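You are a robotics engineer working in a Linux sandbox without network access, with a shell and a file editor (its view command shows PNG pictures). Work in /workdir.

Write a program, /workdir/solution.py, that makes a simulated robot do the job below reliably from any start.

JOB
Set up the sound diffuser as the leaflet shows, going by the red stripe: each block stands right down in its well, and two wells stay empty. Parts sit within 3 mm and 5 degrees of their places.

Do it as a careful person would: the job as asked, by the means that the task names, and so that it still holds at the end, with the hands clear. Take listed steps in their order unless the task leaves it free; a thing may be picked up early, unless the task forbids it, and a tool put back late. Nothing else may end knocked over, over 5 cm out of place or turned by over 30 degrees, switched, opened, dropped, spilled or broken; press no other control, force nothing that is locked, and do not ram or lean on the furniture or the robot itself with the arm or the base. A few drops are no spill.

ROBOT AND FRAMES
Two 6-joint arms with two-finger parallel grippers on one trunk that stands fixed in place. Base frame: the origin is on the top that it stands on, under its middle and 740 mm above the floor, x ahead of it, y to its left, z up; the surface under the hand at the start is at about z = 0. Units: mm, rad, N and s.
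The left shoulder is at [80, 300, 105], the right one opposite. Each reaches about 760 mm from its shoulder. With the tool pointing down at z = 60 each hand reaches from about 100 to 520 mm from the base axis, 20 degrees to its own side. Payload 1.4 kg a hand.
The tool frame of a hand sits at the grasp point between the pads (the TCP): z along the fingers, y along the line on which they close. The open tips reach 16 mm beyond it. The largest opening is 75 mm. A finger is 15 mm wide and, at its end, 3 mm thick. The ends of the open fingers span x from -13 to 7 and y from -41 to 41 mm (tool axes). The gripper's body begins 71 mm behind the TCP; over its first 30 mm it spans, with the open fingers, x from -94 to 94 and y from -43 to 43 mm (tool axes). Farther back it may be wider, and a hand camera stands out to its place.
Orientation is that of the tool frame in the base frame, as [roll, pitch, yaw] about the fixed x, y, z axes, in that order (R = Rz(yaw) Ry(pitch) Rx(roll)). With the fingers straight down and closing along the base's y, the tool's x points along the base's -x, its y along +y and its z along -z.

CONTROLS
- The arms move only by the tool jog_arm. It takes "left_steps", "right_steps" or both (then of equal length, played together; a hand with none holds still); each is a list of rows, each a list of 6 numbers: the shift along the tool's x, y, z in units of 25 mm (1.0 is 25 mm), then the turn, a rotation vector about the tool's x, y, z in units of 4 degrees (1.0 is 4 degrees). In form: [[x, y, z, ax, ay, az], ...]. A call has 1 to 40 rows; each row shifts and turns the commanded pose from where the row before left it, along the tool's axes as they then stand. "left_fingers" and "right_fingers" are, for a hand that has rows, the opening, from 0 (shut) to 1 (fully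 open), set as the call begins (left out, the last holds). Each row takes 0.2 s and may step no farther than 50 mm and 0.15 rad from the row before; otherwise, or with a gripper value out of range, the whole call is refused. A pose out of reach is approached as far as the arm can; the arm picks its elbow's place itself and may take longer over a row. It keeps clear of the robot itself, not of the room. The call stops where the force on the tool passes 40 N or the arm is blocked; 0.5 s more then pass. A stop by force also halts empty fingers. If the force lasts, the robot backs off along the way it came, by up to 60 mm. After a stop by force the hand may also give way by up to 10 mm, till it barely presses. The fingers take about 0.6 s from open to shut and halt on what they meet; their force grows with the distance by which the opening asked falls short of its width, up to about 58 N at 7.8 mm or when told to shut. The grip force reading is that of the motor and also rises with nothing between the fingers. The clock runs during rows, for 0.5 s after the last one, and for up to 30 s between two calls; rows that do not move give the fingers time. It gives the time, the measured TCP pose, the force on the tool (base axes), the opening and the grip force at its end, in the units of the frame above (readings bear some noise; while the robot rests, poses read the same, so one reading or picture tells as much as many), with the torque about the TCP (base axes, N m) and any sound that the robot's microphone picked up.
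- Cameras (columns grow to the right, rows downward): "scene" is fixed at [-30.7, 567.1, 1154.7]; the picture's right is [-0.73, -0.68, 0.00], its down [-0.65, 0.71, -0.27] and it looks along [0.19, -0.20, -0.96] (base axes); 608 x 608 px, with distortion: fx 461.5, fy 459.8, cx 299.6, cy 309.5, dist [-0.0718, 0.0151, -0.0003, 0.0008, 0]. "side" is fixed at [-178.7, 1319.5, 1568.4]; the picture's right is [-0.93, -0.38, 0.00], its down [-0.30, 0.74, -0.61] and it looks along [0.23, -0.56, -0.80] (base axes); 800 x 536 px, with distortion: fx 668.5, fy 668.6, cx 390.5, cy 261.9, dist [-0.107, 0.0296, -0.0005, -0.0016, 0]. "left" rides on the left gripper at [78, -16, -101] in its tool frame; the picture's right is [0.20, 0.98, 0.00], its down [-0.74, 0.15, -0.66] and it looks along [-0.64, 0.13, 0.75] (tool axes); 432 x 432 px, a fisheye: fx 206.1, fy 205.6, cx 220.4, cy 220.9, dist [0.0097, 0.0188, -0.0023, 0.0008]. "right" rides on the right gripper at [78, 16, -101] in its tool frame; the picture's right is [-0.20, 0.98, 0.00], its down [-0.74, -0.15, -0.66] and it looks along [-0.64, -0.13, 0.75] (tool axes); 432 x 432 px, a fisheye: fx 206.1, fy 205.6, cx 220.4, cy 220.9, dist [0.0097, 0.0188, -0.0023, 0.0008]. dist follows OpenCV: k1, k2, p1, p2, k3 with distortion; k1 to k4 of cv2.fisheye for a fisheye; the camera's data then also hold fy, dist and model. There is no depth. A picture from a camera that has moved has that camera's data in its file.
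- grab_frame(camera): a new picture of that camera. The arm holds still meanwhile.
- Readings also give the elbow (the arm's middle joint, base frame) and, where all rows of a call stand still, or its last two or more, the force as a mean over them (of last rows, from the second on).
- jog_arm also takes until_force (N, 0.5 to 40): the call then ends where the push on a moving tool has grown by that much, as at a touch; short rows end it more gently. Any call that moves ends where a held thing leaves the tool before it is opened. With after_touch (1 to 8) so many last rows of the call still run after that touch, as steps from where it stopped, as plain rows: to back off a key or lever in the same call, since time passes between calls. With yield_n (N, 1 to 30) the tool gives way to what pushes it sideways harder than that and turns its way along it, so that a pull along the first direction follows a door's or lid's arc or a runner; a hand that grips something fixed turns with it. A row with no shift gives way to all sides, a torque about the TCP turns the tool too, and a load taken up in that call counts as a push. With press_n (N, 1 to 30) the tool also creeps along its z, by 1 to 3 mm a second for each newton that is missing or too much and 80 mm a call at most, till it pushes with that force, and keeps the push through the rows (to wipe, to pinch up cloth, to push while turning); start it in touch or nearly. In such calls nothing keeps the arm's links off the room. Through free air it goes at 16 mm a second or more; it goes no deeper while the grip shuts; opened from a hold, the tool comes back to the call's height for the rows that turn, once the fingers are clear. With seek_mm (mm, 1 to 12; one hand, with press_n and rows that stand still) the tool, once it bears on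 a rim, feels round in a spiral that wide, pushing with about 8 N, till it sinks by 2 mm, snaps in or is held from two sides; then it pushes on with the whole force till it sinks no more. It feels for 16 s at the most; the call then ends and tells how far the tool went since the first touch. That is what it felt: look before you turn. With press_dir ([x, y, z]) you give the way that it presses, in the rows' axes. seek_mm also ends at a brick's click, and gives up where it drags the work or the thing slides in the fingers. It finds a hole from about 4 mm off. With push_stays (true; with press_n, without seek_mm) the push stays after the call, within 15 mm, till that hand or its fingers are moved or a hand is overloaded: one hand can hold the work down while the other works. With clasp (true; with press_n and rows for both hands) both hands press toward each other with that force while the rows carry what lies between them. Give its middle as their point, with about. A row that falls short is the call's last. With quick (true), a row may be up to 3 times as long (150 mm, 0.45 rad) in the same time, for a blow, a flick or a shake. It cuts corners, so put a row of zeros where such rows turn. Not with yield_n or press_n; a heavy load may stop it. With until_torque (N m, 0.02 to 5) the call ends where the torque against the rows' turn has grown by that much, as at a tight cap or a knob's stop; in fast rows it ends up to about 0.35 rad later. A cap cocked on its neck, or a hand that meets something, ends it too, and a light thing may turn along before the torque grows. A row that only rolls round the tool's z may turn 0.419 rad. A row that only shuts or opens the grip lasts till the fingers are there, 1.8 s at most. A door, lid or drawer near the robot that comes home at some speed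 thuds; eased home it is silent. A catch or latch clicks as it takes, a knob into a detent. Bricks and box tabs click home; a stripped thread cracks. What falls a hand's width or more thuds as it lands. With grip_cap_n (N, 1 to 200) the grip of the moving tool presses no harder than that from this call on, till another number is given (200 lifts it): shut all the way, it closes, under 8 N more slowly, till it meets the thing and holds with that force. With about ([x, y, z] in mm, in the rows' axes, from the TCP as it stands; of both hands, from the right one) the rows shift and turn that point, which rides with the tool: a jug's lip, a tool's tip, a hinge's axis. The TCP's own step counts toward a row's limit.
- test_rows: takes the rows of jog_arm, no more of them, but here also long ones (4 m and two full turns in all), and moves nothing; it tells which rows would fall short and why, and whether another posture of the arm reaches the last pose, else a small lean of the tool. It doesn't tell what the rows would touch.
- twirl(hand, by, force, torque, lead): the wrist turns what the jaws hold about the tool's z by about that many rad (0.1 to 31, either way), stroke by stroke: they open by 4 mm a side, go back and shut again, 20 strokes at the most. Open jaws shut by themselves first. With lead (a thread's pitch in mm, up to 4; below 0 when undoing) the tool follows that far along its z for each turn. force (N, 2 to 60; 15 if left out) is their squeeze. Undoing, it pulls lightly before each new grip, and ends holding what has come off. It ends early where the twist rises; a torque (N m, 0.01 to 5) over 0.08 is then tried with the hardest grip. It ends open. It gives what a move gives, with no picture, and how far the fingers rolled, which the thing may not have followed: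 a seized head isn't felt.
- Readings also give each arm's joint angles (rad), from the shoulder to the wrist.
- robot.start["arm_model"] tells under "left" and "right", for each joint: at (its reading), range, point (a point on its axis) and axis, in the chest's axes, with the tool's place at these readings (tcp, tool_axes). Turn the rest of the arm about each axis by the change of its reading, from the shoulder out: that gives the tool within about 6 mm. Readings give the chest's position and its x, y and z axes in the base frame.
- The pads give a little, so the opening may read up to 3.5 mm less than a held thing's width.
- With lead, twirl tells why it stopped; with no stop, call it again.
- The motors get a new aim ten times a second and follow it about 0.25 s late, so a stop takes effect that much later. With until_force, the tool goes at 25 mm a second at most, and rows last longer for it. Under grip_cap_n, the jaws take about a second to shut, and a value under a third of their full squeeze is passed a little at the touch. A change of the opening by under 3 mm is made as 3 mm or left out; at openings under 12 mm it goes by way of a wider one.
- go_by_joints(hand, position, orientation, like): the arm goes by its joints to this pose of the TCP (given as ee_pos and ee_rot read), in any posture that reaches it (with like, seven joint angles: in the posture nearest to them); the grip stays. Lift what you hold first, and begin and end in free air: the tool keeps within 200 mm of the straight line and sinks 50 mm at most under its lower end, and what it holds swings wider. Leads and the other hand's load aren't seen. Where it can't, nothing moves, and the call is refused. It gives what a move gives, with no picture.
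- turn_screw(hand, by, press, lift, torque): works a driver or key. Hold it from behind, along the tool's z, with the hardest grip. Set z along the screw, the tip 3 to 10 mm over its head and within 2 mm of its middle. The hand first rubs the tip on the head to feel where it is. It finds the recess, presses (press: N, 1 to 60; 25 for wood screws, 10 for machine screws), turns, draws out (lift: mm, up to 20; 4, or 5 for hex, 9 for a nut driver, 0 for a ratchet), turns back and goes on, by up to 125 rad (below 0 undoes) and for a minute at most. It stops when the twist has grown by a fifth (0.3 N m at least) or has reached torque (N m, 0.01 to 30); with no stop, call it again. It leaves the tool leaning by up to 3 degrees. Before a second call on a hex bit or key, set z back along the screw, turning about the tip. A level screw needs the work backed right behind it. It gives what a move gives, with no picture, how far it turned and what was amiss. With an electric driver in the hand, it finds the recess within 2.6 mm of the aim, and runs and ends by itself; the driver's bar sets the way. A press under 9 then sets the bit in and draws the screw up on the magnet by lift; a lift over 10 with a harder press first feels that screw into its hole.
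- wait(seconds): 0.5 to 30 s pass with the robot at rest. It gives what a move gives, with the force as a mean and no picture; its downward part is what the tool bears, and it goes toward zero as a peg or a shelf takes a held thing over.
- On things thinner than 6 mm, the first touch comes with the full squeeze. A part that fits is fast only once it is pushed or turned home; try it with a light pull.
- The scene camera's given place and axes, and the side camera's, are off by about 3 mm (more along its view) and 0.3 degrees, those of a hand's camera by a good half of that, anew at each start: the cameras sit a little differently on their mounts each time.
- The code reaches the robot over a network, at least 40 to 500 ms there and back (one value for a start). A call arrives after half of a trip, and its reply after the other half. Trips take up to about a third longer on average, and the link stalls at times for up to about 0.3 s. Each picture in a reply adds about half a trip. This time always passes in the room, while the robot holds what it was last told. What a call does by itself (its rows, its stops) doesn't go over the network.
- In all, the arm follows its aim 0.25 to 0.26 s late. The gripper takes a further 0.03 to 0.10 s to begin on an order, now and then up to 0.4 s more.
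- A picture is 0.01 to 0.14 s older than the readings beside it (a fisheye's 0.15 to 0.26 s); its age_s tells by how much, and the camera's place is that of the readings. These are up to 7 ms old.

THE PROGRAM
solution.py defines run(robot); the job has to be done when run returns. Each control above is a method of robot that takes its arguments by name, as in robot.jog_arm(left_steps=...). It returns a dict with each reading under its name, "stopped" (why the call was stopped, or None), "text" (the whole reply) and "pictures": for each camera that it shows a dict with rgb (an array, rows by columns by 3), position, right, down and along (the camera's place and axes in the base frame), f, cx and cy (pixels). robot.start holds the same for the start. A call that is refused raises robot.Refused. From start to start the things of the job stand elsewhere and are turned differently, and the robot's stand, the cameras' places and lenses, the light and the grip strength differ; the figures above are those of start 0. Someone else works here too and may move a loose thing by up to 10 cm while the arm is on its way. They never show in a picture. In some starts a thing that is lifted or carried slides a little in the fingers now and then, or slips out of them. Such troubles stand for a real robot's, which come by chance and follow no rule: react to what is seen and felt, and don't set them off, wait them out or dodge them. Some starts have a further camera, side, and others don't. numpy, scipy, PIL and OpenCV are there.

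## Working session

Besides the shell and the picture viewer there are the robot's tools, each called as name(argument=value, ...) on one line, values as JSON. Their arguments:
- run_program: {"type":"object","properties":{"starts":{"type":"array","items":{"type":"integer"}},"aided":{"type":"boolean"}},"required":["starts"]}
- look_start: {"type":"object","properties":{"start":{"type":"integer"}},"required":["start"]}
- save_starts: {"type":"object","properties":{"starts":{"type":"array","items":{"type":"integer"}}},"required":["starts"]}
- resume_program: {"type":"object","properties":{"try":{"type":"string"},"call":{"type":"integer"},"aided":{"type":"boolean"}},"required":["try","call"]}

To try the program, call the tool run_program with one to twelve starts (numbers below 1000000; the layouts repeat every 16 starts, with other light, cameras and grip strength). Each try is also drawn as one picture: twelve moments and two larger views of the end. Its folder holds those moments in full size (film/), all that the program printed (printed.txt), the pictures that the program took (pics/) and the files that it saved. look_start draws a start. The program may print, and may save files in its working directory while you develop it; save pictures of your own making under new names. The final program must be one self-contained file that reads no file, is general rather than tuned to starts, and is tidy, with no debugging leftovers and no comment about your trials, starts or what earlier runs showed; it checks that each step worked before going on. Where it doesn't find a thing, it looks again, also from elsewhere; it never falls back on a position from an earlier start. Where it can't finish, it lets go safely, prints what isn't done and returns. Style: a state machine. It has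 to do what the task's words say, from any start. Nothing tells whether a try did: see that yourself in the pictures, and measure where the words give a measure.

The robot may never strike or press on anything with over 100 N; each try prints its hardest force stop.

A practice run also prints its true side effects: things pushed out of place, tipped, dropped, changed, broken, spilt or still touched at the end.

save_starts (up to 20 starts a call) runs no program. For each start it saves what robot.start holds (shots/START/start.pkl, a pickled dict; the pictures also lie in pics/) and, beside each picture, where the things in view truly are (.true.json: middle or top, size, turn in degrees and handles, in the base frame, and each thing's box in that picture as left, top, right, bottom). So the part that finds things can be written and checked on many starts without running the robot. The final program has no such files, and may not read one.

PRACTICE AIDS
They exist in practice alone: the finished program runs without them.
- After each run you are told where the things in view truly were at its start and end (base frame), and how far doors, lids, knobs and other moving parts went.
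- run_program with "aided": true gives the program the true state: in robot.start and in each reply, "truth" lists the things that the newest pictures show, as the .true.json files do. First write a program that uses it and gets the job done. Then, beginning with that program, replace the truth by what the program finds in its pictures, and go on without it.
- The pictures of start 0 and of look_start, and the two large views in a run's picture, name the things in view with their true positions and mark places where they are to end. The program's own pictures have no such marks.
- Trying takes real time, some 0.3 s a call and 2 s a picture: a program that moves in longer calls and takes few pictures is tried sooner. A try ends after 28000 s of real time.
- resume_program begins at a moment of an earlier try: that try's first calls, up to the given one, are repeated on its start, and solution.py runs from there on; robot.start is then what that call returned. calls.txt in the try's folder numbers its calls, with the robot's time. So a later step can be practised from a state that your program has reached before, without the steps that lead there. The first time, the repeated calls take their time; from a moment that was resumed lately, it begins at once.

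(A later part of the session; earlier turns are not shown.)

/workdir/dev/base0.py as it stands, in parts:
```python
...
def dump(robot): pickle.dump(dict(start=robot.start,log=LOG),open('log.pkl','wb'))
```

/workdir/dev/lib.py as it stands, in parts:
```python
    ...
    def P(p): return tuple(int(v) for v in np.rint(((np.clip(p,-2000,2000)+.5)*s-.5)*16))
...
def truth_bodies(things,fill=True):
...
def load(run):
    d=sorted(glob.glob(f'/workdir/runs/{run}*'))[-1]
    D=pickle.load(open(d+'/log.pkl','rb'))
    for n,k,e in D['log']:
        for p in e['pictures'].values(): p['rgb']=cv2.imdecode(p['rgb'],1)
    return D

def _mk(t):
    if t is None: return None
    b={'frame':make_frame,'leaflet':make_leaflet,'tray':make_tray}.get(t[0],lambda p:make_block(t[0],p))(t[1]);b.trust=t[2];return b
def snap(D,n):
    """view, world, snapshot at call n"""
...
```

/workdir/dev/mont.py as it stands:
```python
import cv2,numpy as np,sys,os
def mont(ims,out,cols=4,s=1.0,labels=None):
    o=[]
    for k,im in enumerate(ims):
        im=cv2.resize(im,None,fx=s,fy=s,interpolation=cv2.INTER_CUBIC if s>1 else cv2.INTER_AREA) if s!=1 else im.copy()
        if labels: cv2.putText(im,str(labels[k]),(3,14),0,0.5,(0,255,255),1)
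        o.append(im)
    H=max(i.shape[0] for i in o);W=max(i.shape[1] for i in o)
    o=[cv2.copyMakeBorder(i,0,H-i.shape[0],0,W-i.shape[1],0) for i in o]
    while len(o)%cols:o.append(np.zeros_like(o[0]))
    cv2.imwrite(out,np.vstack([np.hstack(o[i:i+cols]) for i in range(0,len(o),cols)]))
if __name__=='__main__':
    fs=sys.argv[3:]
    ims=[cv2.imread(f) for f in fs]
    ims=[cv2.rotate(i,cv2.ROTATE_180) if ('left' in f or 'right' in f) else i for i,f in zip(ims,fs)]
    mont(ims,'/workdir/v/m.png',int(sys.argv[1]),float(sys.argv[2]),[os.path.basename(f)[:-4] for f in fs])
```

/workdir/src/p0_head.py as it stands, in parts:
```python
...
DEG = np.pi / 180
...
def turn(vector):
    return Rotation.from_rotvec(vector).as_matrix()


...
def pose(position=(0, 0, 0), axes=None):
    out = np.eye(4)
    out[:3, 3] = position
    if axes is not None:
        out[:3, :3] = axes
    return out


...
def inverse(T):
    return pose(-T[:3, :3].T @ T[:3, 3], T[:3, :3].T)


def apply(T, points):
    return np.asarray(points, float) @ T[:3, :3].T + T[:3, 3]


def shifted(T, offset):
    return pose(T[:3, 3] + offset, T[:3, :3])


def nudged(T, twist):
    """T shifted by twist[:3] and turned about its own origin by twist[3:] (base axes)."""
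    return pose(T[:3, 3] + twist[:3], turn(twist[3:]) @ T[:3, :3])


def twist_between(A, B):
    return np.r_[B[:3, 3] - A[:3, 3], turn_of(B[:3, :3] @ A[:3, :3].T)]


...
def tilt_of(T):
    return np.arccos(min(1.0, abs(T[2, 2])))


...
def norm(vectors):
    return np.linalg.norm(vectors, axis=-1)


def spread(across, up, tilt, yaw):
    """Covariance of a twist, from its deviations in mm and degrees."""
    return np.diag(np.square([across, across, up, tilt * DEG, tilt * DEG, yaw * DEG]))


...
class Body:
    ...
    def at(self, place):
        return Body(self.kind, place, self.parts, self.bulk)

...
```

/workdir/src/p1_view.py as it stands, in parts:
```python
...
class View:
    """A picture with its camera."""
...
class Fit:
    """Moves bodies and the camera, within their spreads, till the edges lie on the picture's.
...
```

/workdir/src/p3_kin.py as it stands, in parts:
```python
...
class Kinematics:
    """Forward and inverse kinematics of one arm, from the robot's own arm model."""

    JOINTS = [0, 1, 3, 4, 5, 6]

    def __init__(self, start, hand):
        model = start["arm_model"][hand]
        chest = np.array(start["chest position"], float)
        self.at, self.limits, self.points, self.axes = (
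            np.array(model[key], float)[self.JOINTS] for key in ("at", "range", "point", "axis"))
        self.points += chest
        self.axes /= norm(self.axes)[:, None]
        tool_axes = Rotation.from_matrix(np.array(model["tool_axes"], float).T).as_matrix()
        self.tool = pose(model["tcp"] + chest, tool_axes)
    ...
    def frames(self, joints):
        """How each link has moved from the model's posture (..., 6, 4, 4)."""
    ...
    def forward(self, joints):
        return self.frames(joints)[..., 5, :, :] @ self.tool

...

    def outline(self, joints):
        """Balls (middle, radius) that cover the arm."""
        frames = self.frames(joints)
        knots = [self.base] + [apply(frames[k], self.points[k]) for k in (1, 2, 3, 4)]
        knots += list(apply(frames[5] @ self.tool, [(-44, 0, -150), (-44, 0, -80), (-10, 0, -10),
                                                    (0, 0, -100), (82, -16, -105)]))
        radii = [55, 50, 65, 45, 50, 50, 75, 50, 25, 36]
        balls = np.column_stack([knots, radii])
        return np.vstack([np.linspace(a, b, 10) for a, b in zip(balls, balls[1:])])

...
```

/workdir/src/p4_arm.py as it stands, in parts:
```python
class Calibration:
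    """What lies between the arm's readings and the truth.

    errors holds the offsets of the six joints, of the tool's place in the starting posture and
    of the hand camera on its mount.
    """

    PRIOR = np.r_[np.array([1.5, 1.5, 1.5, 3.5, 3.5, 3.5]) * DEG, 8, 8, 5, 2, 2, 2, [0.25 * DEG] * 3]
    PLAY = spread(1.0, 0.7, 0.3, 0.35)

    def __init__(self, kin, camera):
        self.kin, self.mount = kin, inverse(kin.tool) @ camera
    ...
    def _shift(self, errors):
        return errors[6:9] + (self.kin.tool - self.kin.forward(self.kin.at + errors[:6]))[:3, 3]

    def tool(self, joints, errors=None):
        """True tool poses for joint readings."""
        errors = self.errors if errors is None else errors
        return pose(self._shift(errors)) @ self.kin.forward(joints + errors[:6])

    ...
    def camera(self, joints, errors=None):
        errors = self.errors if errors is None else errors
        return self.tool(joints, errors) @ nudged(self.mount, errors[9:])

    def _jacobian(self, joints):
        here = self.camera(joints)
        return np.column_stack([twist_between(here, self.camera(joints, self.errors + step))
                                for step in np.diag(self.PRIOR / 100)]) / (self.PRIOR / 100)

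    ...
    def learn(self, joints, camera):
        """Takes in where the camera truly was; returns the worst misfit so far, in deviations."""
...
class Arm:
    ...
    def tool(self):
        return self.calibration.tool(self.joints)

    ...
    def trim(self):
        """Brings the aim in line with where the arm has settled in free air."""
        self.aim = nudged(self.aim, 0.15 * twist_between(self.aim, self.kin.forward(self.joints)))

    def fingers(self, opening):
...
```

View /workdir/v/a.png

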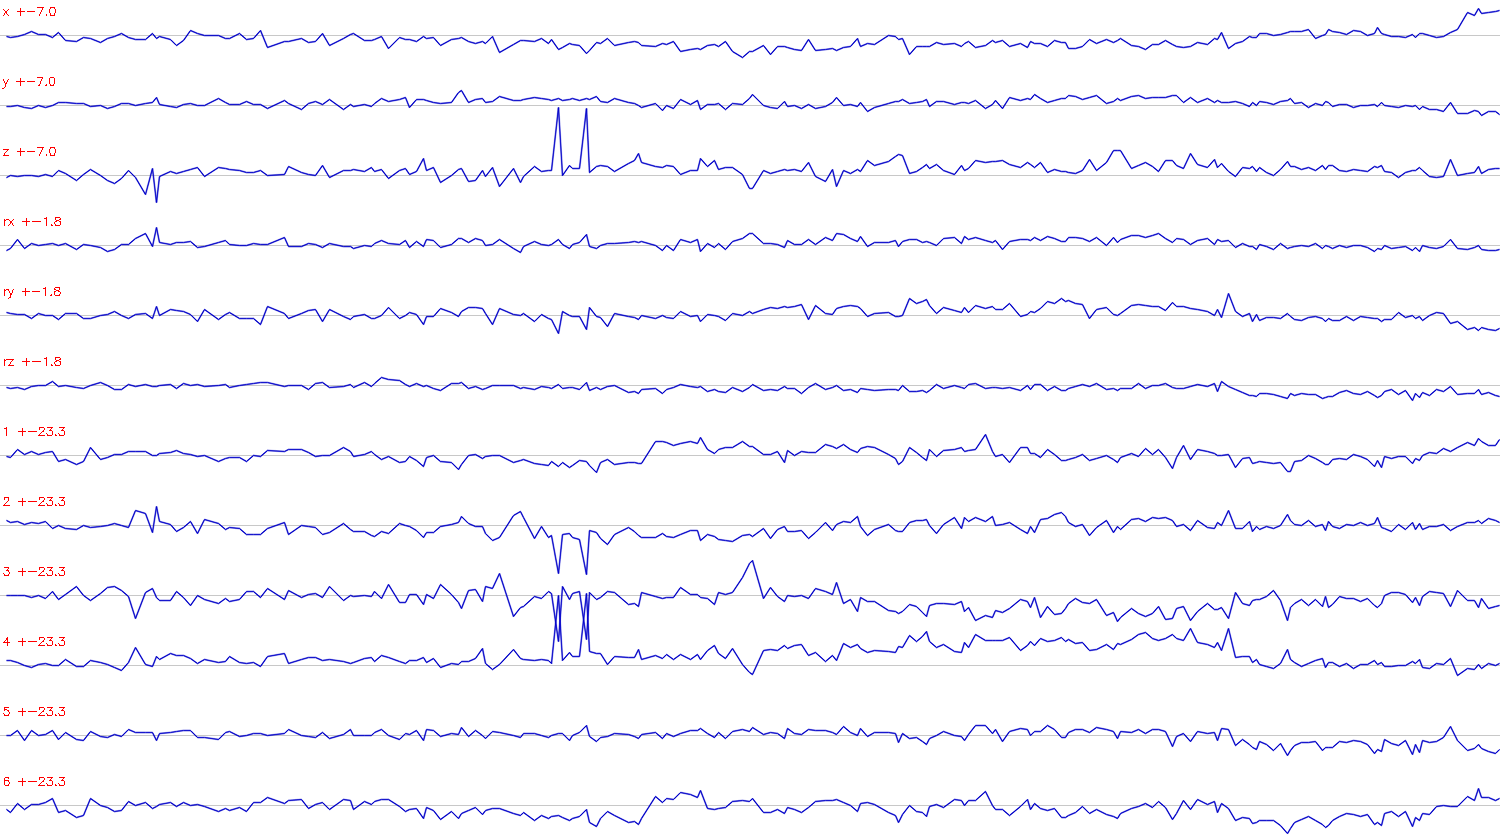

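```bash
cd /workdir && cat > dev/t17.py <<'E'
exec(open('/workdir/dev/lib.py').read())
import re
for run in sys.argv[1:]:
    D=load(run);txt=open(glob.glob(f'/workdir/runs/{run}*')[-1]+'/log.txt').read()
    for m in re.finditer(r'   load (\d+) \[(.*?)\] (\S+) -> \[(.*?)\] (\S+) d (\S+) (.*)',txt):
        n=int(m[1])
        if float(m[6])<3: continue
        s=next(s for s in D['snaps'] if s['n']==n);T=D['log'][n-1][2]['truth']
        kin=Kinematics(D['start'],'left');cal=Calibration(kin,View(D['start']['pictures']['left']).pose);cal.errors=s['errors'];tool=cal.tool(s['joints'])
        fr=next(t for t in T if 'frame' in t['name']);sh=np.r_[s['frame'][1][:2,3]-fr['centre'][:2],0]
        t=min([t for t in T if 'block' in t['name']],key=lambda t:norm(t['centre']+sh-apply(tool,s['held'][1][:3,3])))
        print(run[-2:],n,s['held'][0][0],m[2],m[3],'->',m[4],m[5],'true',apply(inverse(tool),t['centre']+sh).round(1),'tilt',t.get('tilt',0),'vs',round(tilt_of(tool@s['held'][1])/DEG),m[7][6:])
E
python3 dev/t17.py 017_start10 017_start2 017_start3 017_start5
```

```text
10 71 w -0.1  0.  20.7 0.1 -> -0.9 -0.2 22.8 5.1 true [-0.4 -1.  21.7] tilt 5 vs 0 1.57 16/0.59 31/0.89 31/0.89
10 73 w -0.1  0.  20.7 0.1 -> -1.5 -0.1 24.2 5.0 true [-0.4 -0.7 21.4] tilt 5 vs 0 1.58 20/0.57 32/0.94 32/0.94
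10 75 w -1.5 -0.1 24.2 5.0 -> -2.9  0.6 27.1 4.5 true [-1.7 -0.2 22.4] tilt 0 vs 0 1.45 21/0.62 23/0.68 25/0.76
10 147 w  6.6 -0.1 15.8 -19.9 ->  6.6 -0.2 14.8 -34.7 true [7.5 0.2 7.3] tilt 1 vs 0 1.52 22/0.52 22/0.52 29/0.67
10 149 w  6.6 -0.1 15.8 -19.9 ->  3.8 -0.  14.7 -19.4 true [ 7.5 -0.7  6.6] tilt 1 vs 1 0.94 0/0.00 10/0.37 10/0.37
10 151 w  6.6 -0.1 15.8 -19.9 ->  9.5 -0.2 18.7 -18.8 true [8.  0.2 7.6] tilt 4 vs 0 1.39 12/0.29 21/0.62 14/0.44
10 155 w  4.4 -0.5 14.8 -20.0 ->  6.6 -0.3  9.3 -21.0 true [7.5 0.1 8.7] tilt 4 vs 0 1.53 24/0.59 29/0.72 21/0.64
10 159 w  4.   0.3 14.8 -19.1 ->  6.6 -0.3  9.7 -17.9 true [8.2 0.3 7.6] tilt 3 vs 0 1.65 24/0.60 34/0.85 35/0.85
10 163 w  3.5  0.1 14.9 -18.2 ->  6.  -0.2 10.3 -17.2 true [7.8 0.  8.5] tilt 3 vs 0 1.51 24/0.59 29/0.72 14/0.38
10 165 w  3.5  0.1 14.9 -18.2 ->  7.3  0.3 15.5 -18.5 true [ 7.5 -0.   8.2] tilt 2 vs 0 1.01 11/0.28 13/0.31 12/0.29
10 169 w  3.9 -0.1 13.2 -17.5 ->  6.2 -0.2 10.2 -17.5 true [ 7.5 -0.1  7.8] tilt 2 vs 0 1.59 27/0.68 32/0.80 26/0.65
10 171 w  3.9 -0.1 13.2 -17.5 ->  7.   0.3 13.6 -15.3 true [6.9 0.4 8.3] tilt 2 vs 0 1.02 12/0.30 13/0.31 14/0.33
10 215 o  1.8 -0.  21.1 0.0 ->  2.7 -0.3 21.  3.4 true [ 5.8  0.3 20.1] tilt 3 vs 0 1.73 23/0.56 33/0.85 33/0.85
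10 217 o  1.8 -0.  21.1 0.0 ->  2.2 -0.2 22.2 3.0 true [ 2.8 -0.3 20.8] tilt 3 vs 0 1.72 22/0.54 32/0.82 32/0.82
t2 320 b 14.8  0.  41.6 -19.7 -> 13.2 -0.  45.5 -19.1 true [17.3  0.9 42.8] tilt 1 vs 0 1.71 48/0.81 54/0.92 35/0.56
t2 322 b 14.8  0.  41.6 -19.7 -> 14.4 -0.  43.5 -18.6 true [14.7 -1.1 43.1] tilt 1 vs 0 1.62 47/0.80 41/0.69 40/0.69
t2 364 b 19.6  0.5 51.8 -27.7 -> 24.  -0.2 48.5 -33.0 true [ 42.3 -41.2 189.4] tilt 0 vs 0 1.72 48/0.73 59/0.87 55/0.87
t2 365 b 19.6  0.5 51.8 -27.7 -> 23.9 -0.2 48.6 -32.9 true [ 42.9 -40.5 189.1] tilt 0 vs 0 1.73 50/0.76 55/0.87 55/0.87
t3 117 w -2.5 -0.  20.7 -15.9 ->  0.3 -0.6 13.2 -13.6 true [ 0.7 -0.7 12.8] tilt 1 vs 0 1.36 16/0.43 24/0.62 7/0.19
t3 119 w -2.5 -0.  20.7 -15.9 -> -3.3  0.2 15.7 -15.7 true [-1.8  0.1 13. ] tilt 1 vs 1 1.62 16/0.44 30/0.81 26/0.70
t3 121 w -2.5 -0.  20.7 -15.9 -> -4.9 -0.6 19.2 -17.3 true [-2.3 -0.1 13.8] tilt 1 vs 0 1.48 24/0.67 26/0.70 18/0.55
t3 123 w -2.5 -0.  20.7 -15.9 -> -3.6  0.6 16.1 -15.6 true [-1.9 -0.2 13.4] tilt 1 vs 0 1.56 12/0.32 30/0.73 16/0.40
t3 144 o  2.4 -0.  19.7 -4.1 -> -0.4  0.4 14.8 -4.2 true [ 1.1  0.4 12.9] tilt 1 vs 0 1.70 16/0.37 36/0.88 37/0.90
t3 146 o  2.4 -0.  19.7 -4.1 -> -0.5  0.4 15.  -4.0 true [ 0.8 -0.8 13. ] tilt 1 vs 0 1.65 14/0.33 35/0.83 36/0.86
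t3 221 t  5.9  0.  30.9 -11.7 ->  5.8  0.3 34.  -10.2 true [ 6.6 -0.  32.3] tilt 2 vs 0 1.54 26/0.52 34/0.69 34/0.69
t3 223 t  5.9  0.  30.9 -11.7 ->  5.5  0.3 34.2 -10.0 true [ 5.9 -0.3 32. ] tilt 2 vs 1 1.64 32/0.64 39/0.80 39/0.80
t3 273 t 13.4 -0.2 42.5 -27.6 -> 15.5  0.3 36.9 -36.7 true [17.5 -0.1 37.7] tilt 6 vs 0 1.44 22/0.37 40/0.66 44/0.72
t3 275 t 13.4 -0.2 42.5 -27.6 -> 14.8  0.4 38.4 -37.6 true [18.2 -1.1 38.5] tilt 6 vs 1 1.46 25/0.43 40/0.66 42/0.69
t3 277 t 14.8  0.4 38.4 -37.6 -> 16.9  0.3 38.7 -32.6 true [18.5  0.1 38.6] tilt 4 vs 1 1.62 40/0.62 48/0.79 48/0.79
t3 279 t 14.8  0.4 38.4 -37.6 -> 16.9  0.3 38.9 -32.9 true [18.  -1.1 38. ] tilt 4 vs 1 1.65 43/0.70 49/0.80 49/0.80
t3 439 b 29.5  0.2 44.9 -30.7 -> 30.8 -0.1 48.2 -29.5 true [31.7  1.2 47.7] tilt 4 vs 3 1.61 44/0.62 55/0.80 56/0.81
t3 440 b 29.5  0.2 44.9 -30.7 -> 30.8 -0.1 48.2 -29.5 true [31.8  1.5 47.8] tilt 4 vs 3 1.61 44/0.62 55/0.80 55/0.80
t5 50 w  5.6 -0.  18.6 -16.1 ->  4.7  0.5 13.2 -16.7 true [ 7.7  0.4 10.6] tilt 1 vs 0 1.44 14/0.40 34/0.85 32/0.80
t5 52 w  5.6 -0.  18.6 -16.1 ->  5.1  0.1 12.7 -15.8 true [ 7.  -1.1 11.4] tilt 1 vs 1 1.38 24/0.59 31/0.78 17/0.36
t5 86 w  6.  -0.  20.2 -16.3 ->  0.9  0.8 20.9 -17.1 true [ 4.5  2.8 18.9] tilt 1 vs 0 1.62 13/0.30 38/0.95 16/0.43
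t5 88 w  6.  -0.  20.2 -16.3 ->  1.6  0.4 20.2 -13.5 true [ 3.2 -0.6 19. ] tilt 1 vs 0 1.41 8/0.19 30/0.75 25/0.52
t5 221 t  8.4  0.  28.4 -19.5 ->  5.8  0.4 25.2 -19.1 true [10.4 -0.9 23.4] tilt 1 vs 0 1.70 20/0.37 43/0.83 32/0.65
t5 223 t  8.4  0.  28.4 -19.5 ->  6.   0.2 24.6 -18.9 true [ 7.2  0.  24.3] tilt 1 vs 1 1.71 24/0.44 44/0.85 44/0.85
t5 282 t  9.9 -0.  44.3 -11.9 ->  8.2 -0.3 42.6 -11.2 true [ 8.8  0.8 39.9] tilt 18 vs 19 1.58 30/0.70 33/0.79 33/0.79
t5 283 t  9.9 -0.  44.3 -11.9 ->  8.8 -0.6 41.3 -10.0 true [ 9.7 -3.4 38.2] tilt 18 vs 19 1.68 30/0.59 34/0.81 34/0.81
t5 301 b 14.1 -0.  43.4 -19.9 -> 11.8 -0.5 42.8 -20.6 true [ 94.4 -42.4 143.8] tilt 0 vs 0 1.70 54/0.90 56/0.92 56/0.92
t5 327 b 19.3  0.  42.4 -24.0 -> 19.1  1.5 48.9 -21.7 true [18.7 -0.1 41.6] tilt 2 vs 0 1.70 46/0.82 45/0.83 41/0.77
t5 331 b 19.4  0.9 42.2 -24.9 -> 19.8  0.7 44.9 -23.8 true [18.6  0.4 41.6] tilt 2 vs 0 1.49 35/0.62 39/0.70 42/0.66
t5 333 b 19.4  0.9 42.2 -24.9 -> 17.6  0.9 41.5 -23.3 true [18.3  0.1 41.1] tilt 2 vs 0 1.46 39/0.71 35/0.51 36/0.57
t5 335 b 19.4  0.9 42.2 -24.9 -> 18.   0.9 41.6 -22.9 true [18.3  0.4 41.9] tilt 2 vs 1 1.50 44/0.79 48/0.75 44/0.70
t5 355 b 22.2 -0.  54.1 -28.2 -> 20.2 -0.9 51.7 -27.8 true [124.9   0.  162.1] tilt 0 vs 1 1.65 44/0.68 58/0.91 58/0.91
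t5 357 b 22.2 -0.  54.1 -28.2 -> 20.2 -0.8 51.7 -27.7 true [130.3 -23.  167.8] tilt 0 vs 1 1.63 45/0.69 58/0.91 58/0.91
```

```bash
cd /workdir && for s in 2 3 5 10; do grep -B4 'INSERT.*carry' runs/017_start$s/log.txt | grep -E 'move|aim' | cut -c4-110; done; cat > dev/t18.py <<'E'
exec(open('/workdir/dev/lib.py').read())
# true camera poses from the truth
out={}
for run in sys.argv[2:]:
    D=load(run);R=[]
    fr0,bl0=truth_bodies(D['start']['truth'],fill=False)
    for s in D['snaps']:
        if s['whole'] or not set(s['by'])&{'calibrate','survey','approach','release'}: continue
        v,w,s=snap(D,s['n']);T=[t for t in D['log'][s['n']-1][2]['truth'] if not t.get('tilt')]
        fr,bl=truth_bodies(T,fill=False);fr=fr or fr0
        last=D['snaps'][-1];s['cal'].errors=last['errors'];v.pose=shifted(s['cal'].camera(s['joints']),fr.centre-_mk(D['snaps'][0]['frame'] or D['snaps'][1]['frame']).centre)
        B=[b for b in [fr]+bl if norm(b.centre-v.pose[:3,3])<420]
        oth=[b for b in w.loose if all(norm(b.centre-o.centre)>25 for o in B)]+w.trays
        f=Fit(v,[(b,spread(.3,.1,.05,.4)) for b in B],oth,camera=spread(5,5,1,1),reaches=(18,5,3),search=1500)
        if f.good.sum()>120 and f.good.mean()>.55: R.append((s['n'],s['joints'],v.pose,f.good.sum()))
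    out[run]=(D['start']['arm_model'],D['start']['chest position'],View(D['start']['pictures']['left']).pose,R);print(run,len(R))
pickle.dump(out,open(sys.argv[1],'wb'))
E
(python3 dev/t18.py /tmp/c1.pkl 017_start2 017_start3 016_start0 & python3 dev/t18.py /tmp/c2.pkl 017_start5 017_start10 016_start1; wait)
```

```text
move 285 t 888.6 [232.4 306.9 133.4] err [ 1.4  0.6  0.3 -0.2 -0.2 -0.1] F [-0.5, -0.2, -0.5] w 35.2 
aim 286 True [ 1.3 -0.3 18.4] 238/0.72 [250.5 267.8] 0.1
move 287 t 893.7 [232.3 306.8 126.5] err [ 1.6  0.  13.  -0.  -1.7 -0.2] F [-1.1, 0.9, 12.3] w 35.2 
move 291 t 906.7 [231.6 306.9 132.7] err [ 1.2  0.5  0.2 -0.  -0.1 -0.1] F [-0.8, 0.0, -0.5] w 35.2 
aim 292 True [ 0.2  0.3 17.7] 229/0.71 [250.6 267.7] 0.0
move 293 t 911.8 [232.2 307.9 126.6] err [ 1.4  1.3 13.3 -0.1 -1.8 -0.2] F [-1.5, 0.8, 11.6] w 35.2 
move 301 t 932.7 [231.9 306.3 133.1] err [ 1.2 -0.   0.2 -0.3 -0.4 -0.1] F [-1.2, -0.4, -0.6] w 35.2 
aim 302 True [ 1.5 -0.6 18.3] 240/0.73 [250.8 267.8] 0.1
move 303 t 937.9 [231.9 306.9 125.9] err [ 1.   0.3 12.7 -0.3 -1.9 -0.4] F [-1.5, 1.3, 11.6] w 35.2 
move 360 t 1103.3 [265.8 307.2 158.1] err [-0.6 -0.   0.4  0.  -0.   0.1] F [0.7, 0.5, 0.8] w 35.4 
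aim 361 True [-1.1  0.3 17.9] 104/0.72 [252.3 265.7] 0.3
move 362 t 1108.4 [273.8 306.9 143.5] err [ 7.7  0.5  4.9  0.2 -2.2 -0.2] F [-0.3, 0.4, -1.4] w 35.2 
move 269 t 785.4 [265.9 225.5 133.6] err [-1.7 -0.7 -1.   0.   0.2  0.2] F [0.4, 1.1, -0.4] w 35.4 
aim 270 True [-1.2 -0.4 16.8] 174/0.70 [254.3 266.1] -0.0
move 271 t 789.8 [270.5 224.3 127.7] err [ 3.9 -1.5 12.1 -0.6 -2.3 -0.1] F [-0.7, -0.1, 7.1] w 35.2 
move 159 t 506.7 [238.1 346.4 108.4] err [ 0.1  0.2 -0.  -0.  -0.2 -0.1] F [0.2, 0.8, -0.6] w 35.3 
aim 160 True [-0.5  0.1 18.2] 440/0.74 [259.9 264.4] 0.0
move 161 t 511.6 [236.4 346.8 101.7] err [-2.   0.5 12.5  0.2 -0.9  0.1] F [-1.4, -0.5, 11.3] w 35.3 
move 167 t 525.3 [237.1 347.2 109.1] err [-0.8  0.2  0.5  0.1 -0.1 -0.1] F [0.5, 0.3, -1.4] w 35.3 
aim 168 True [-1.2  0.4 18.5] 441/0.75 [259.7 264.5] 0.0
move 169 t 530.2 [235.5 347.1 101.7] err [-2.4  0.5 12.5  0.5 -0.8  0.2] F [-1.0, -0.5, 9.8] w 35.3 
move 137 t 405.7 [325.7 297.6  82.4] err [-1.7 -0.9 -0.8 -0.   0.3  0. ] F [-1.9, 1.3, -1.5] w 35.2 
aim 138 True [-1.8 -0.3 17. ] 376/0.72 [265.7 256.5] -0.0
move 139 t 409.9 [326.5 296.3  71.5] err [-0.7 -1.1  7.2  0.  -0.4  0. ] F [-0.6, -0.1, 5.5] w 35.2 
move 143 t 419.1 [328.1 297.3  83.6] err [ 0.5 -0.2  0.5 -0.2 -0.2  0.1] F [0.9, 1.1, -1.4] w 35.2 
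aim 144 True [ 0.1 -0.5 18.4] 362/0.70 [265.3 256.7] -0.0
move 145 t 423.5 [327.3 296.5  71.4] err [-0.4 -1.1  7.3  0.1 -0.6  0.3] F [-1.4, 0.6, 4.3] w 35.0 
move 177 t 493.0 [328.  297.8  79.9] err [-0.2 -0.4  1.2  0.  -0.2 -0.1] F [0.5, 1.1, 0.4] w 35.0 
aim 178 True [-0.1  0.1 19.1] 390/0.72 [265.4 256.5] -0.0
move 179 t 497.4 [328.3 297.5  72.5] err [ 0.3 -0.1 12.6  0.1 -1.1 -0.1] F [-2.6, 1.3, 8.1] w 35.0 
017_start5 40
017_start10 34
016_start1 25
017_start2 39
017_start3 38
016_start0 34
```

```bash
cd /workdir && cat > dev/t19.py <<'E'
exec(open('/workdir/dev/lib.py').read())
from scipy.optimize import least_squares
C={**pickle.load(open('/tmp/c1.pkl','rb')),**pickle.load(open('/tmp/c2.pkl','rb'))}
U=np.r_[1,1,1,DEG,DEG,DEG]
def torque(kin,q):
    F=kin.frames(q);P=[apply(F[k],kin.points[k]) for k in range(6)];A=[F[k][:3,:3]@kin.axes[k] for k in range(6)]
    ms=[(1,(P[1]+P[2])/2,1.3),(2,(P[2]+P[3])/2,.9),(3,P[4],.45),(4,P[5],.35),(5,apply(F[5]@kin.tool,(-35,0,-110)),.7)]
    return np.array([sum(m*9.81e-3*np.cross(c-P[k],(0,0,-1))@A[k] for l,c,m in ms if l>=k) for k in range(6)])
for run,(am,cp,cam,R) in C.items():
    kin=Kinematics({'arm_model':am,'chest position':cp},'left');cal=Calibration(kin,cam)
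    Q=np.array([r[1] for r in R]);TQ=np.array([torque(kin,q) for q in Q])-torque(kin,kin.at)
    for name,feat in (('base',[]),('sag',[(1,TQ[:,1]),(2,TQ[:,2]),(3,TQ[:,3]),(4,TQ[:,4])]),('gain',[(k,Q[:,k]-kin.at[k]) for k in range(6)]),('both',[(1,TQ[:,1]),(2,TQ[:,2]),(3,TQ[:,3]),(4,TQ[:,4])]+[(k,Q[:,k]-kin.at[k]) for k in range(6)])):
        def res(x,raw=False):
            q=Q.copy()
            for (k,f),c in zip(feat,x[15:]): q[:,k]+=c*f/1000
            E=np.array([twist_between(cal.camera(a,x[:15]*cal.PRIOR),r[2]) for a,r in zip(q,R)])/U
            return E if raw else np.r_[(E/[1,1,1,.3,.3,.3]).ravel(),x[:15],x[15:]/30]
        x=least_squares(res,np.zeros(15+len(feat)),loss='soft_l1',max_nfev=8).x;E=res(x,True)
        print(run[4:],name,E.std(0),np.abs(E).max(0)[:3].round(1),x[15:].round(1))
E
python3 dev/t19.py
```

```text
start2 base [0.81 0.75 0.98 0.44 0.26 0.18] [2.9 2.6 3.6] []
start2 sag [0.79 0.71 0.77 0.36 0.26 0.18] [2.2 1.7 2. ] [1.3 0.6 2.9 0.2]
start2 gain [0.76 0.69 0.79 0.35 0.27 0.18] [2.6 2.  2.1] [ 0.6  6.1 -3.6  0.7 -0.8 -1. ]
start2 both [0.74 0.7  0.78 0.36 0.26 0.19] [2.3 1.8 2.1] [ 1.2  0.6  2.   0.1  0.9  0.2 -1.6  0.7 -0.5 -1. ]
start3 base [0.65 0.68 1.16 0.59 0.28 0.2 ] [1.5 2.3 3.4] []
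start3 sag [0.65 0.57 0.92 0.5  0.3  0.2 ] [1.6 1.7 2.2] [ 1.4  0.   0.1 -0. ]
start3 gain [0.64 0.65 1.07 0.58 0.28 0.19] [1.5 2.2 2.9] [-0.6  0.9 -0.5 -0.  -0.  -0.3]
start3 both [0.65 0.57 0.92 0.5  0.3  0.19] [1.6 1.7 2.3] [ 1.4  0.   0.1 -0.  -0.2  0.2 -0.2  0.  -0.  -0.1]
start0 base [0.86 0.92 1.63 0.73 0.39 0.18] [2.6 2.9 4.9] []
start0 sag [0.91 0.83 1.31 0.58 0.46 0.18] [2.5 1.9 3.1] [2.  0.3 1.1 0.1]
start0 gain [0.85 0.89 1.55 0.72 0.39 0.18] [2.6 2.8 4.5] [-0.3  0.8 -0.6  0.  -0.1 -0.4]
start0 both [0.88 0.81 1.32 0.57 0.46 0.18] [2.6 1.8 3. ] [ 1.9  0.2  0.5  0.   0.4  0.3 -1.2  0.2 -0.2 -0.5]
start5 base [0.66 0.73 1.16 0.69 0.24 0.19] [1.4 2.2 4. ] []
start5 sag [0.62 0.68 0.92 0.61 0.31 0.19] [1.4 1.8 1.9] [1.1 0.1 0.1 0. ]
start5 gain [0.65 0.73 1.11 0.68 0.26 0.18] [1.4 2.1 3.7] [-0.3  0.6 -0.3 -0.  -0.  -0.1]
start5 both [0.62 0.68 0.92 0.61 0.31 0.19] [1.4 1.8 1.9] [ 1.1  0.1  0.1  0.  -0.1  0.2 -0.1 -0.  -0.   0. ]
start10 base [1.16 1.48 1.28 0.55 0.29 0.21] [2.6 3.8 4.8] []
start10 sag [1.15 1.48 1.23 0.55 0.29 0.21] [2.5 3.8 4.5] [ 0.2  0.   0.  -0. ]
start10 gain [1.16 1.48 1.28 0.55 0.29 0.21] [2.6 3.8 4.8] [-0.  0. -0.  0. -0.  0.]
start10 both [1.15 1.48 1.23 0.55 0.29 0.21] [2.5 3.8 4.5] [ 0.2  0.   0.  -0.  -0.   0.  -0.   0.  -0.   0. ]
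start1 base [1.43 1.13 1.42 1.01 0.42 0.24] [3.9 2.2 3.2] []
start1 sag [1.36 1.08 1.36 0.99 0.42 0.24] [3.8 2.1 2.9] [ 0.2  0.  -0.  -0. ]
start1 gain [1.43 1.12 1.42 1.01 0.42 0.24] [3.9 2.2 3.2] [-0.   0.  -0.   0.   0.  -0.1]
start1 both [1.36 1.08 1.36 0.99 0.42 0.24] [3.8 2.1 2.9] [ 0.2  0.  -0.  -0.  -0.   0.   0.   0.   0.  -0. ]
```

```bash
cd /workdir && sed -i "s/,loss='soft_l1',max_nfev=8)/,method='lm',xtol=1e-3,ftol=1e-3)/" dev/t19.py && python3 dev/t19.py | grep -v gain
```

```text
start2 base [0.83 0.74 0.93 0.41 0.24 0.18] [2.8 2.2 3.3] []
start2 sag [0.8  0.73 0.76 0.34 0.25 0.18] [2.  1.7 1.9] [ 1.3  0.3  7.6 -2.5]
start2 both [0.74 0.71 0.75 0.33 0.25 0.19] [2.1 1.7 1.9] [  0.    2.3   9.1 -30.6   0.9   8.6  -1.6   5.5 -15.8  -1.2]
start3 base [0.68 0.67 1.09 0.54 0.23 0.2 ] [1.5 2.  2.9] []
start3 sag [0.69 0.59 0.92 0.46 0.28 0.2 ] [1.7 1.8 2.3] [ 1.6 -0.5  6.4 -4.8]
start3 both [0.67 0.56 0.96 0.45 0.28 0.18] [1.7 1.5 2.3] [  0.5   1.5   7.1 -42.1  -0.7   5.8  -2.2   2.7 -20.5  -0.2]
start0 base [0.88 1.01 1.58 0.71 0.37 0.18] [2.5 2.5 4.5] []
start0 sag [0.91 0.87 1.36 0.57 0.46 0.18] [2.3 1.9 3.1] [ 2.1  0.2 10.2 12.8]
start0 both [0.85 0.78 1.35 0.54 0.45 0.18] [2.4 1.7 3. ] [ -1.7   9.7  11.  -43.2   0.4  23.4  -5.5  13.7 -35.7  -0.8]
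start5 base [0.68 0.71 1.12 0.61 0.18 0.18] [1.6 2.1 3.6] []
start5 sag [0.63 0.63 0.94 0.54 0.27 0.18] [1.4 1.4 2.1] [1.6 1.5 4.  8.9]
start5 both [0.62 0.63 0.94 0.53 0.26 0.18] [1.4 1.6 2.1] [  0.2   3.1   6.1 -34.9   0.2  10.   -0.6   3.2 -24.4   0.2]
start10 base [0.72 0.97 1.11 0.51 0.28 0.21] [1.9 2.5 3.3] []
start10 sag [0.79 0.97 0.94 0.4  0.3  0.21] [1.9 2.4 2.9] [  1.5   5.1  11.4 -11.2]
start10 both [0.78 0.92 0.97 0.39 0.31 0.19] [2.  2.3 3. ] [ -0.2   7.4  11.3 -21.3  -0.9  10.6  -2.5   4.8  -5.7  -0.9]
start1 base [0.85 0.86 1.47 0.79 0.23 0.23] [1.8 2.4 3.5] []
start1 sag [0.92 0.72 1.11 0.65 0.39 0.23] [1.9 1.9 3. ] [  1.9   7.6   9.9 -29.4]
start1 both [0.86 0.66 1.06 0.65 0.4  0.22] [1.9 1.9 2.8] [ -0.2  13.5   9.2 -29.6  -0.9  12.3  -3.2  11.8   0.3  -0.5]
```

```bash
cd /workdir && python3 - <<'E'
s=open('dev/t19.py').read()
a=s.index("    for name,feat in")
s=s[:a]+'''    sag=[(1,TQ[:,1]),(2,TQ[:,2]),(3,TQ[:,3]),(4,TQ[:,4])]
    for name,feat,links in (('tilt',[],[-1]),('l0',[],[0]),('l2',[],[2]),('l3',[],[3]),('tilt+sag',sag,[-1]),('all',sag,[-1,0,1,2,3,4]))[:int(sys.argv[1])]:
        def res(x,raw=False):
            q=Q+x[:6]*cal.PRIOR[:6];e=x[:15]*cal.PRIOR;L=dict(zip(links,x[15+len(feat):].reshape(-1,6)*U))
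            for (k,f),c in zip(feat,x[15:]): q[:,k]+=c*f/1000
            F=kin.frames(q);T=F[:,5]@kin.tool
            for k in sorted(L,reverse=True):
                p=kin.points[k+1];M=pose(p)@pose(L[k][:3],turn(L[k][3:]))@pose(-p)
                T=(F[:,k]@M@np.linalg.inv(F[:,k]) if k>=0 else M)@T
            T=pose(cal._shift(e))@T@nudged(cal.mount,e[9:])
            E=np.array([twist_between(a,r[2]) for a,r in zip(T,R)])/U
            return E if raw else np.r_[(E/[1,1,1,.3,.3,.3]).ravel(),x[:15],x[15:15+len(feat)]/10,(x[15+len(feat):].reshape(-1,6)/[3,3,3,1,1,1]).ravel()]
        x=least_squares(res,np.zeros(15+len(feat)+6*len(links)),method='lm',xtol=1e-3,ftol=1e-3).x;E=res(x,True)
        print(run[4:],name,E.std(0),x[15:25].round(1))
    if run.endswith('0'): break
'''
open('dev/t19.py','w').write(s)
E
python3 dev/t19.py 9
```

```text
start2 tilt [0.8  0.69 0.67 0.23 0.23 0.18] [ 0.1  0.  -0.9  0.2 -0.7  0.1]
start2 l0 [0.83 0.73 0.84 0.43 0.24 0.18] [-1.5  0.2 -0.3  0.   0.2  0.1]
start2 l2 [0.86 0.69 0.89 0.42 0.23 0.17] [-0.9  0.1 -0.7  0.1 -0.1  0.3]
start2 l3 [0.83 0.71 0.87 0.42 0.24 0.18] [-0.9  0.4 -0.2 -0.  -0.2  0.2]
start2 tilt+sag [0.77 0.72 0.53 0.16 0.19 0.18] [ 0.7 -0.9  9.6  7.7  0.1  0.  -0.9  0.1 -0.6  0.1]
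start2 all [0.73 0.64 0.51 0.15 0.18 0.15] [ 1.1  0.9  8.7  5.4  0.1  0.  -0.1  0.2 -0.6  0. ]
start3 tilt [0.6  0.53 0.55 0.22 0.19 0.2 ] [ 0.1  0.  -1.7 -0.  -1.1 -0.1]
start3 l0 [0.7  0.64 1.03 0.55 0.22 0.2 ] [-1.4 -0.4 -0.4 -0.1  0.3 -0. ]
start3 l2 [0.7  0.62 1.05 0.55 0.23 0.2 ] [-1.  -0.3 -0.6  0.1 -0.1 -0.1]
start3 l3 [0.69 0.64 1.05 0.55 0.23 0.2 ] [-0.9 -0.3 -0.3  0.  -0.2 -0.1]
start3 tilt+sag [0.57 0.53 0.43 0.12 0.15 0.2 ] [ 0.7 -0.2  9.5  8.9  0.1  0.  -1.6 -0.1 -1.  -0.1]
start3 all [0.54 0.48 0.39 0.12 0.13 0.18] [ 1.   1.8  8.8  6.9 -0.1  0.  -0.3 -0.  -1.  -0.1]
start0 tilt [0.86 0.66 0.84 0.28 0.33 0.19] [ 0.1  0.2 -2.   0.2 -1.4 -0.1]
start0 l0 [0.9  0.8  1.46 0.74 0.38 0.18] [-2.8 -0.5 -0.5 -0.   0.5 -0.1]
start0 l2 [0.91 0.78 1.52 0.73 0.37 0.18] [-1.9 -0.5 -1.   0.  -0.   0. ]
start0 l3 [0.92 0.77 1.44 0.73 0.38 0.18] [-2.3 -0.6  0.8  0.2 -0.3 -0. ]
start0 tilt+sag [0.82 0.64 0.71 0.15 0.3  0.19] [ 0.8 -0.2 13.3  9.   0.1  0.1 -1.8  0.2 -1.4 -0.1]
start0 all [0.75 0.65 0.59 0.15 0.3  0.18] [ 1.  -1.4 13.2  9.4  0.2  0.2 -0.4  0.2 -1.4 -0.1]
```

```bash
cd /workdir && python3 - <<'E'
s=open('src/p4_arm.py').read()
a=s.index("    errors holds");b=s.index("    def _jacobian")
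s=s[:a]+'''    errors holds six offsets of the joints, a twist of the arm's mounting, a twist of the hand
    camera on its mount, and the share by which the arm sags more than usual.
    """

    PRIOR = np.r_[np.array([1.5, 1.5, 1.5, 3.5, 3.5, 3.5]) * DEG,
                  8, 8, 5, np.array([0.5, 1.5, 0.1]) * DEG, 2, 2, 2, [0.25 * DEG] * 3, 0.3]
    PLAY = spread(0.8, 0.6, 0.2, 0.25)
    SAG = np.array([0, 0.02, 0, 0.11, 0.06, 0]) / 1000  # for each mm of the hand's lever

    def __init__(self, kin, camera):
        self.kin, self.mount = kin, inverse(kin.tool) @ camera
        self.forget()

    def forget(self):
        self.errors, self.covariance = 0 * self.PRIOR, np.diag(self.PRIOR ** 2)
        self.sightings = []

    def _offsets(self, joints, errors):
        return errors[:6] + (1 + errors[18]) * self.SAG * self.kin.levers(joints)

    def _mounting(self, errors):
        """The arm's true pose, such that errors[6:9] is the tool's offset at the start."""
        axes = turn(errors[9:12])
        bent = self.kin.forward(self.kin.at + self._offsets(self.kin.at, errors))[:3, 3]
        return pose(self.kin.tool[:3, 3] + errors[6:9] - axes @ bent, axes)

    def tool(self, joints, errors=None):
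        """True tool poses for joint readings."""
        errors = self.errors if errors is None else errors
        return self._mounting(errors) @ self.kin.forward(joints + self._offsets(joints, errors))

    def joints(self, tool):
        """Joint readings for true tool poses."""
        true = self.kin.inverse(inverse(self._mounting(self.errors)) @ tool)
        return true - self._offsets(true - self.errors[:6], self.errors)

    def camera(self, joints, errors=None):
        errors = self.errors if errors is None else errors
        return self.tool(joints, errors) @ nudged(self.mount, errors[12:18])

'''+s[b:]
s=s.replace("0.15 * twist_between(self.aim, self.kin.forward(self.joints)))","twist_between(self.aim, self.kin.forward(self.joints))\n                          * np.repeat((0.4, 0.2), 3))")
open('src/p4_arm.py','w').write(s)
s=open('src/p3_kin.py').read()
s=s.replace('''    def outline(self''','''    def levers(self, joints):
        """The lever with which the hand's weight turns each joint."""
        frames = self.frames(joints)
        axes = (frames[..., :3, :3] @ self.axes[..., None])[..., 0]
        points = (frames[..., :3, :3] @ self.points[..., None])[..., 0] + frames[..., :3, 3]
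        weight = (frames[..., 5:, :3, :] @ self.tool) @ (*self.HAND_MIDDLE, 1)
        return np.cross(weight - points, axes)[..., 2]

    def outline(self''').replace("4, 5, 6]\n","4, 5, 6]\n    HAND_MIDDLE = (-35, 0, -110)\n")
open('src/p3_kin.py','w').write(s)
E
cat > dev/t20.py <<'E'
exec(open('/workdir/dev/lib.py').read())
C={**pickle.load(open('/tmp/c1.pkl','rb')),**pickle.load(open('/tmp/c2.pkl','rb'))}
U=np.r_[1,1,1,DEG,DEG,DEG]
for run,(am,cp,cam,R) in C.items():
    kin=Kinematics({'arm_model':am,'chest position':cp},'left');cal=Calibration(kin,cam);t=time.time()
    for r in R[:8]: m=cal.learn(r[1],r[2])
    t=time.time()-t
    E=np.array([twist_between(cal.camera(r[1]),r[2]) for r in R])/U
    print(run[4:],round(m,1),np.sqrt((E**2).mean(0)),np.abs(E).max(0).round(1),cal.errors[9:11]/DEG,cal.errors[12:15],cal.errors[18].round(2),np.abs(cal.joints(cal.tool(r[1]))-r[1]).max().round(4),round(t,1))
E
python3 dev/t20.py
```

```text
start2 2.9 [0.96 1.   0.73 0.16 0.22 0.2 ] [2.  3.1 1.8 0.4 0.6 0.5] [ 0.18 -0.81] [-0.53 -0.36 -1.57] 0.38 0.0002 0.6
start3 1.5 [0.91 0.74 0.64 0.11 0.19 0.23] [2.5 2.4 1.9 0.2 0.4 0.8] [ 0.01 -1.09] [ 0.42 -0.78  0.95] 0.23 0.0001 0.6
start0 1.9 [1.01 0.63 0.89 0.18 0.33 0.21] [3.3 1.4 2.  0.4 1.3 0.6] [ 0.19 -1.33] [-2.11 -0.9   1.28] 0.3 0.0002 0.6
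start5 1.8 [0.74 0.67 0.56 0.2  0.19 0.23] [1.7 1.6 1.2 0.7 0.5 0.6] [ 0.05 -1.02] [ 0.91 -0.19 -0.6 ] 0.13 0.0001 0.6
start10 1.2 [1.15 1.13 1.2  0.22 0.18 0.22] [2.9 4.1 3.7 0.5 0.4 0.7] [ 0.22 -0.86] [ 1.14 -0.1  -2.04] 0.17 0.0001 0.5
start1 1.7 [0.94 0.62 0.65 0.17 0.17 0.26] [2.2 1.7 1.4 0.4 0.5 0.6] [ 0.08 -1.38] [-2.72  1.18  0.45] 0.29 0.0001 0.5
```

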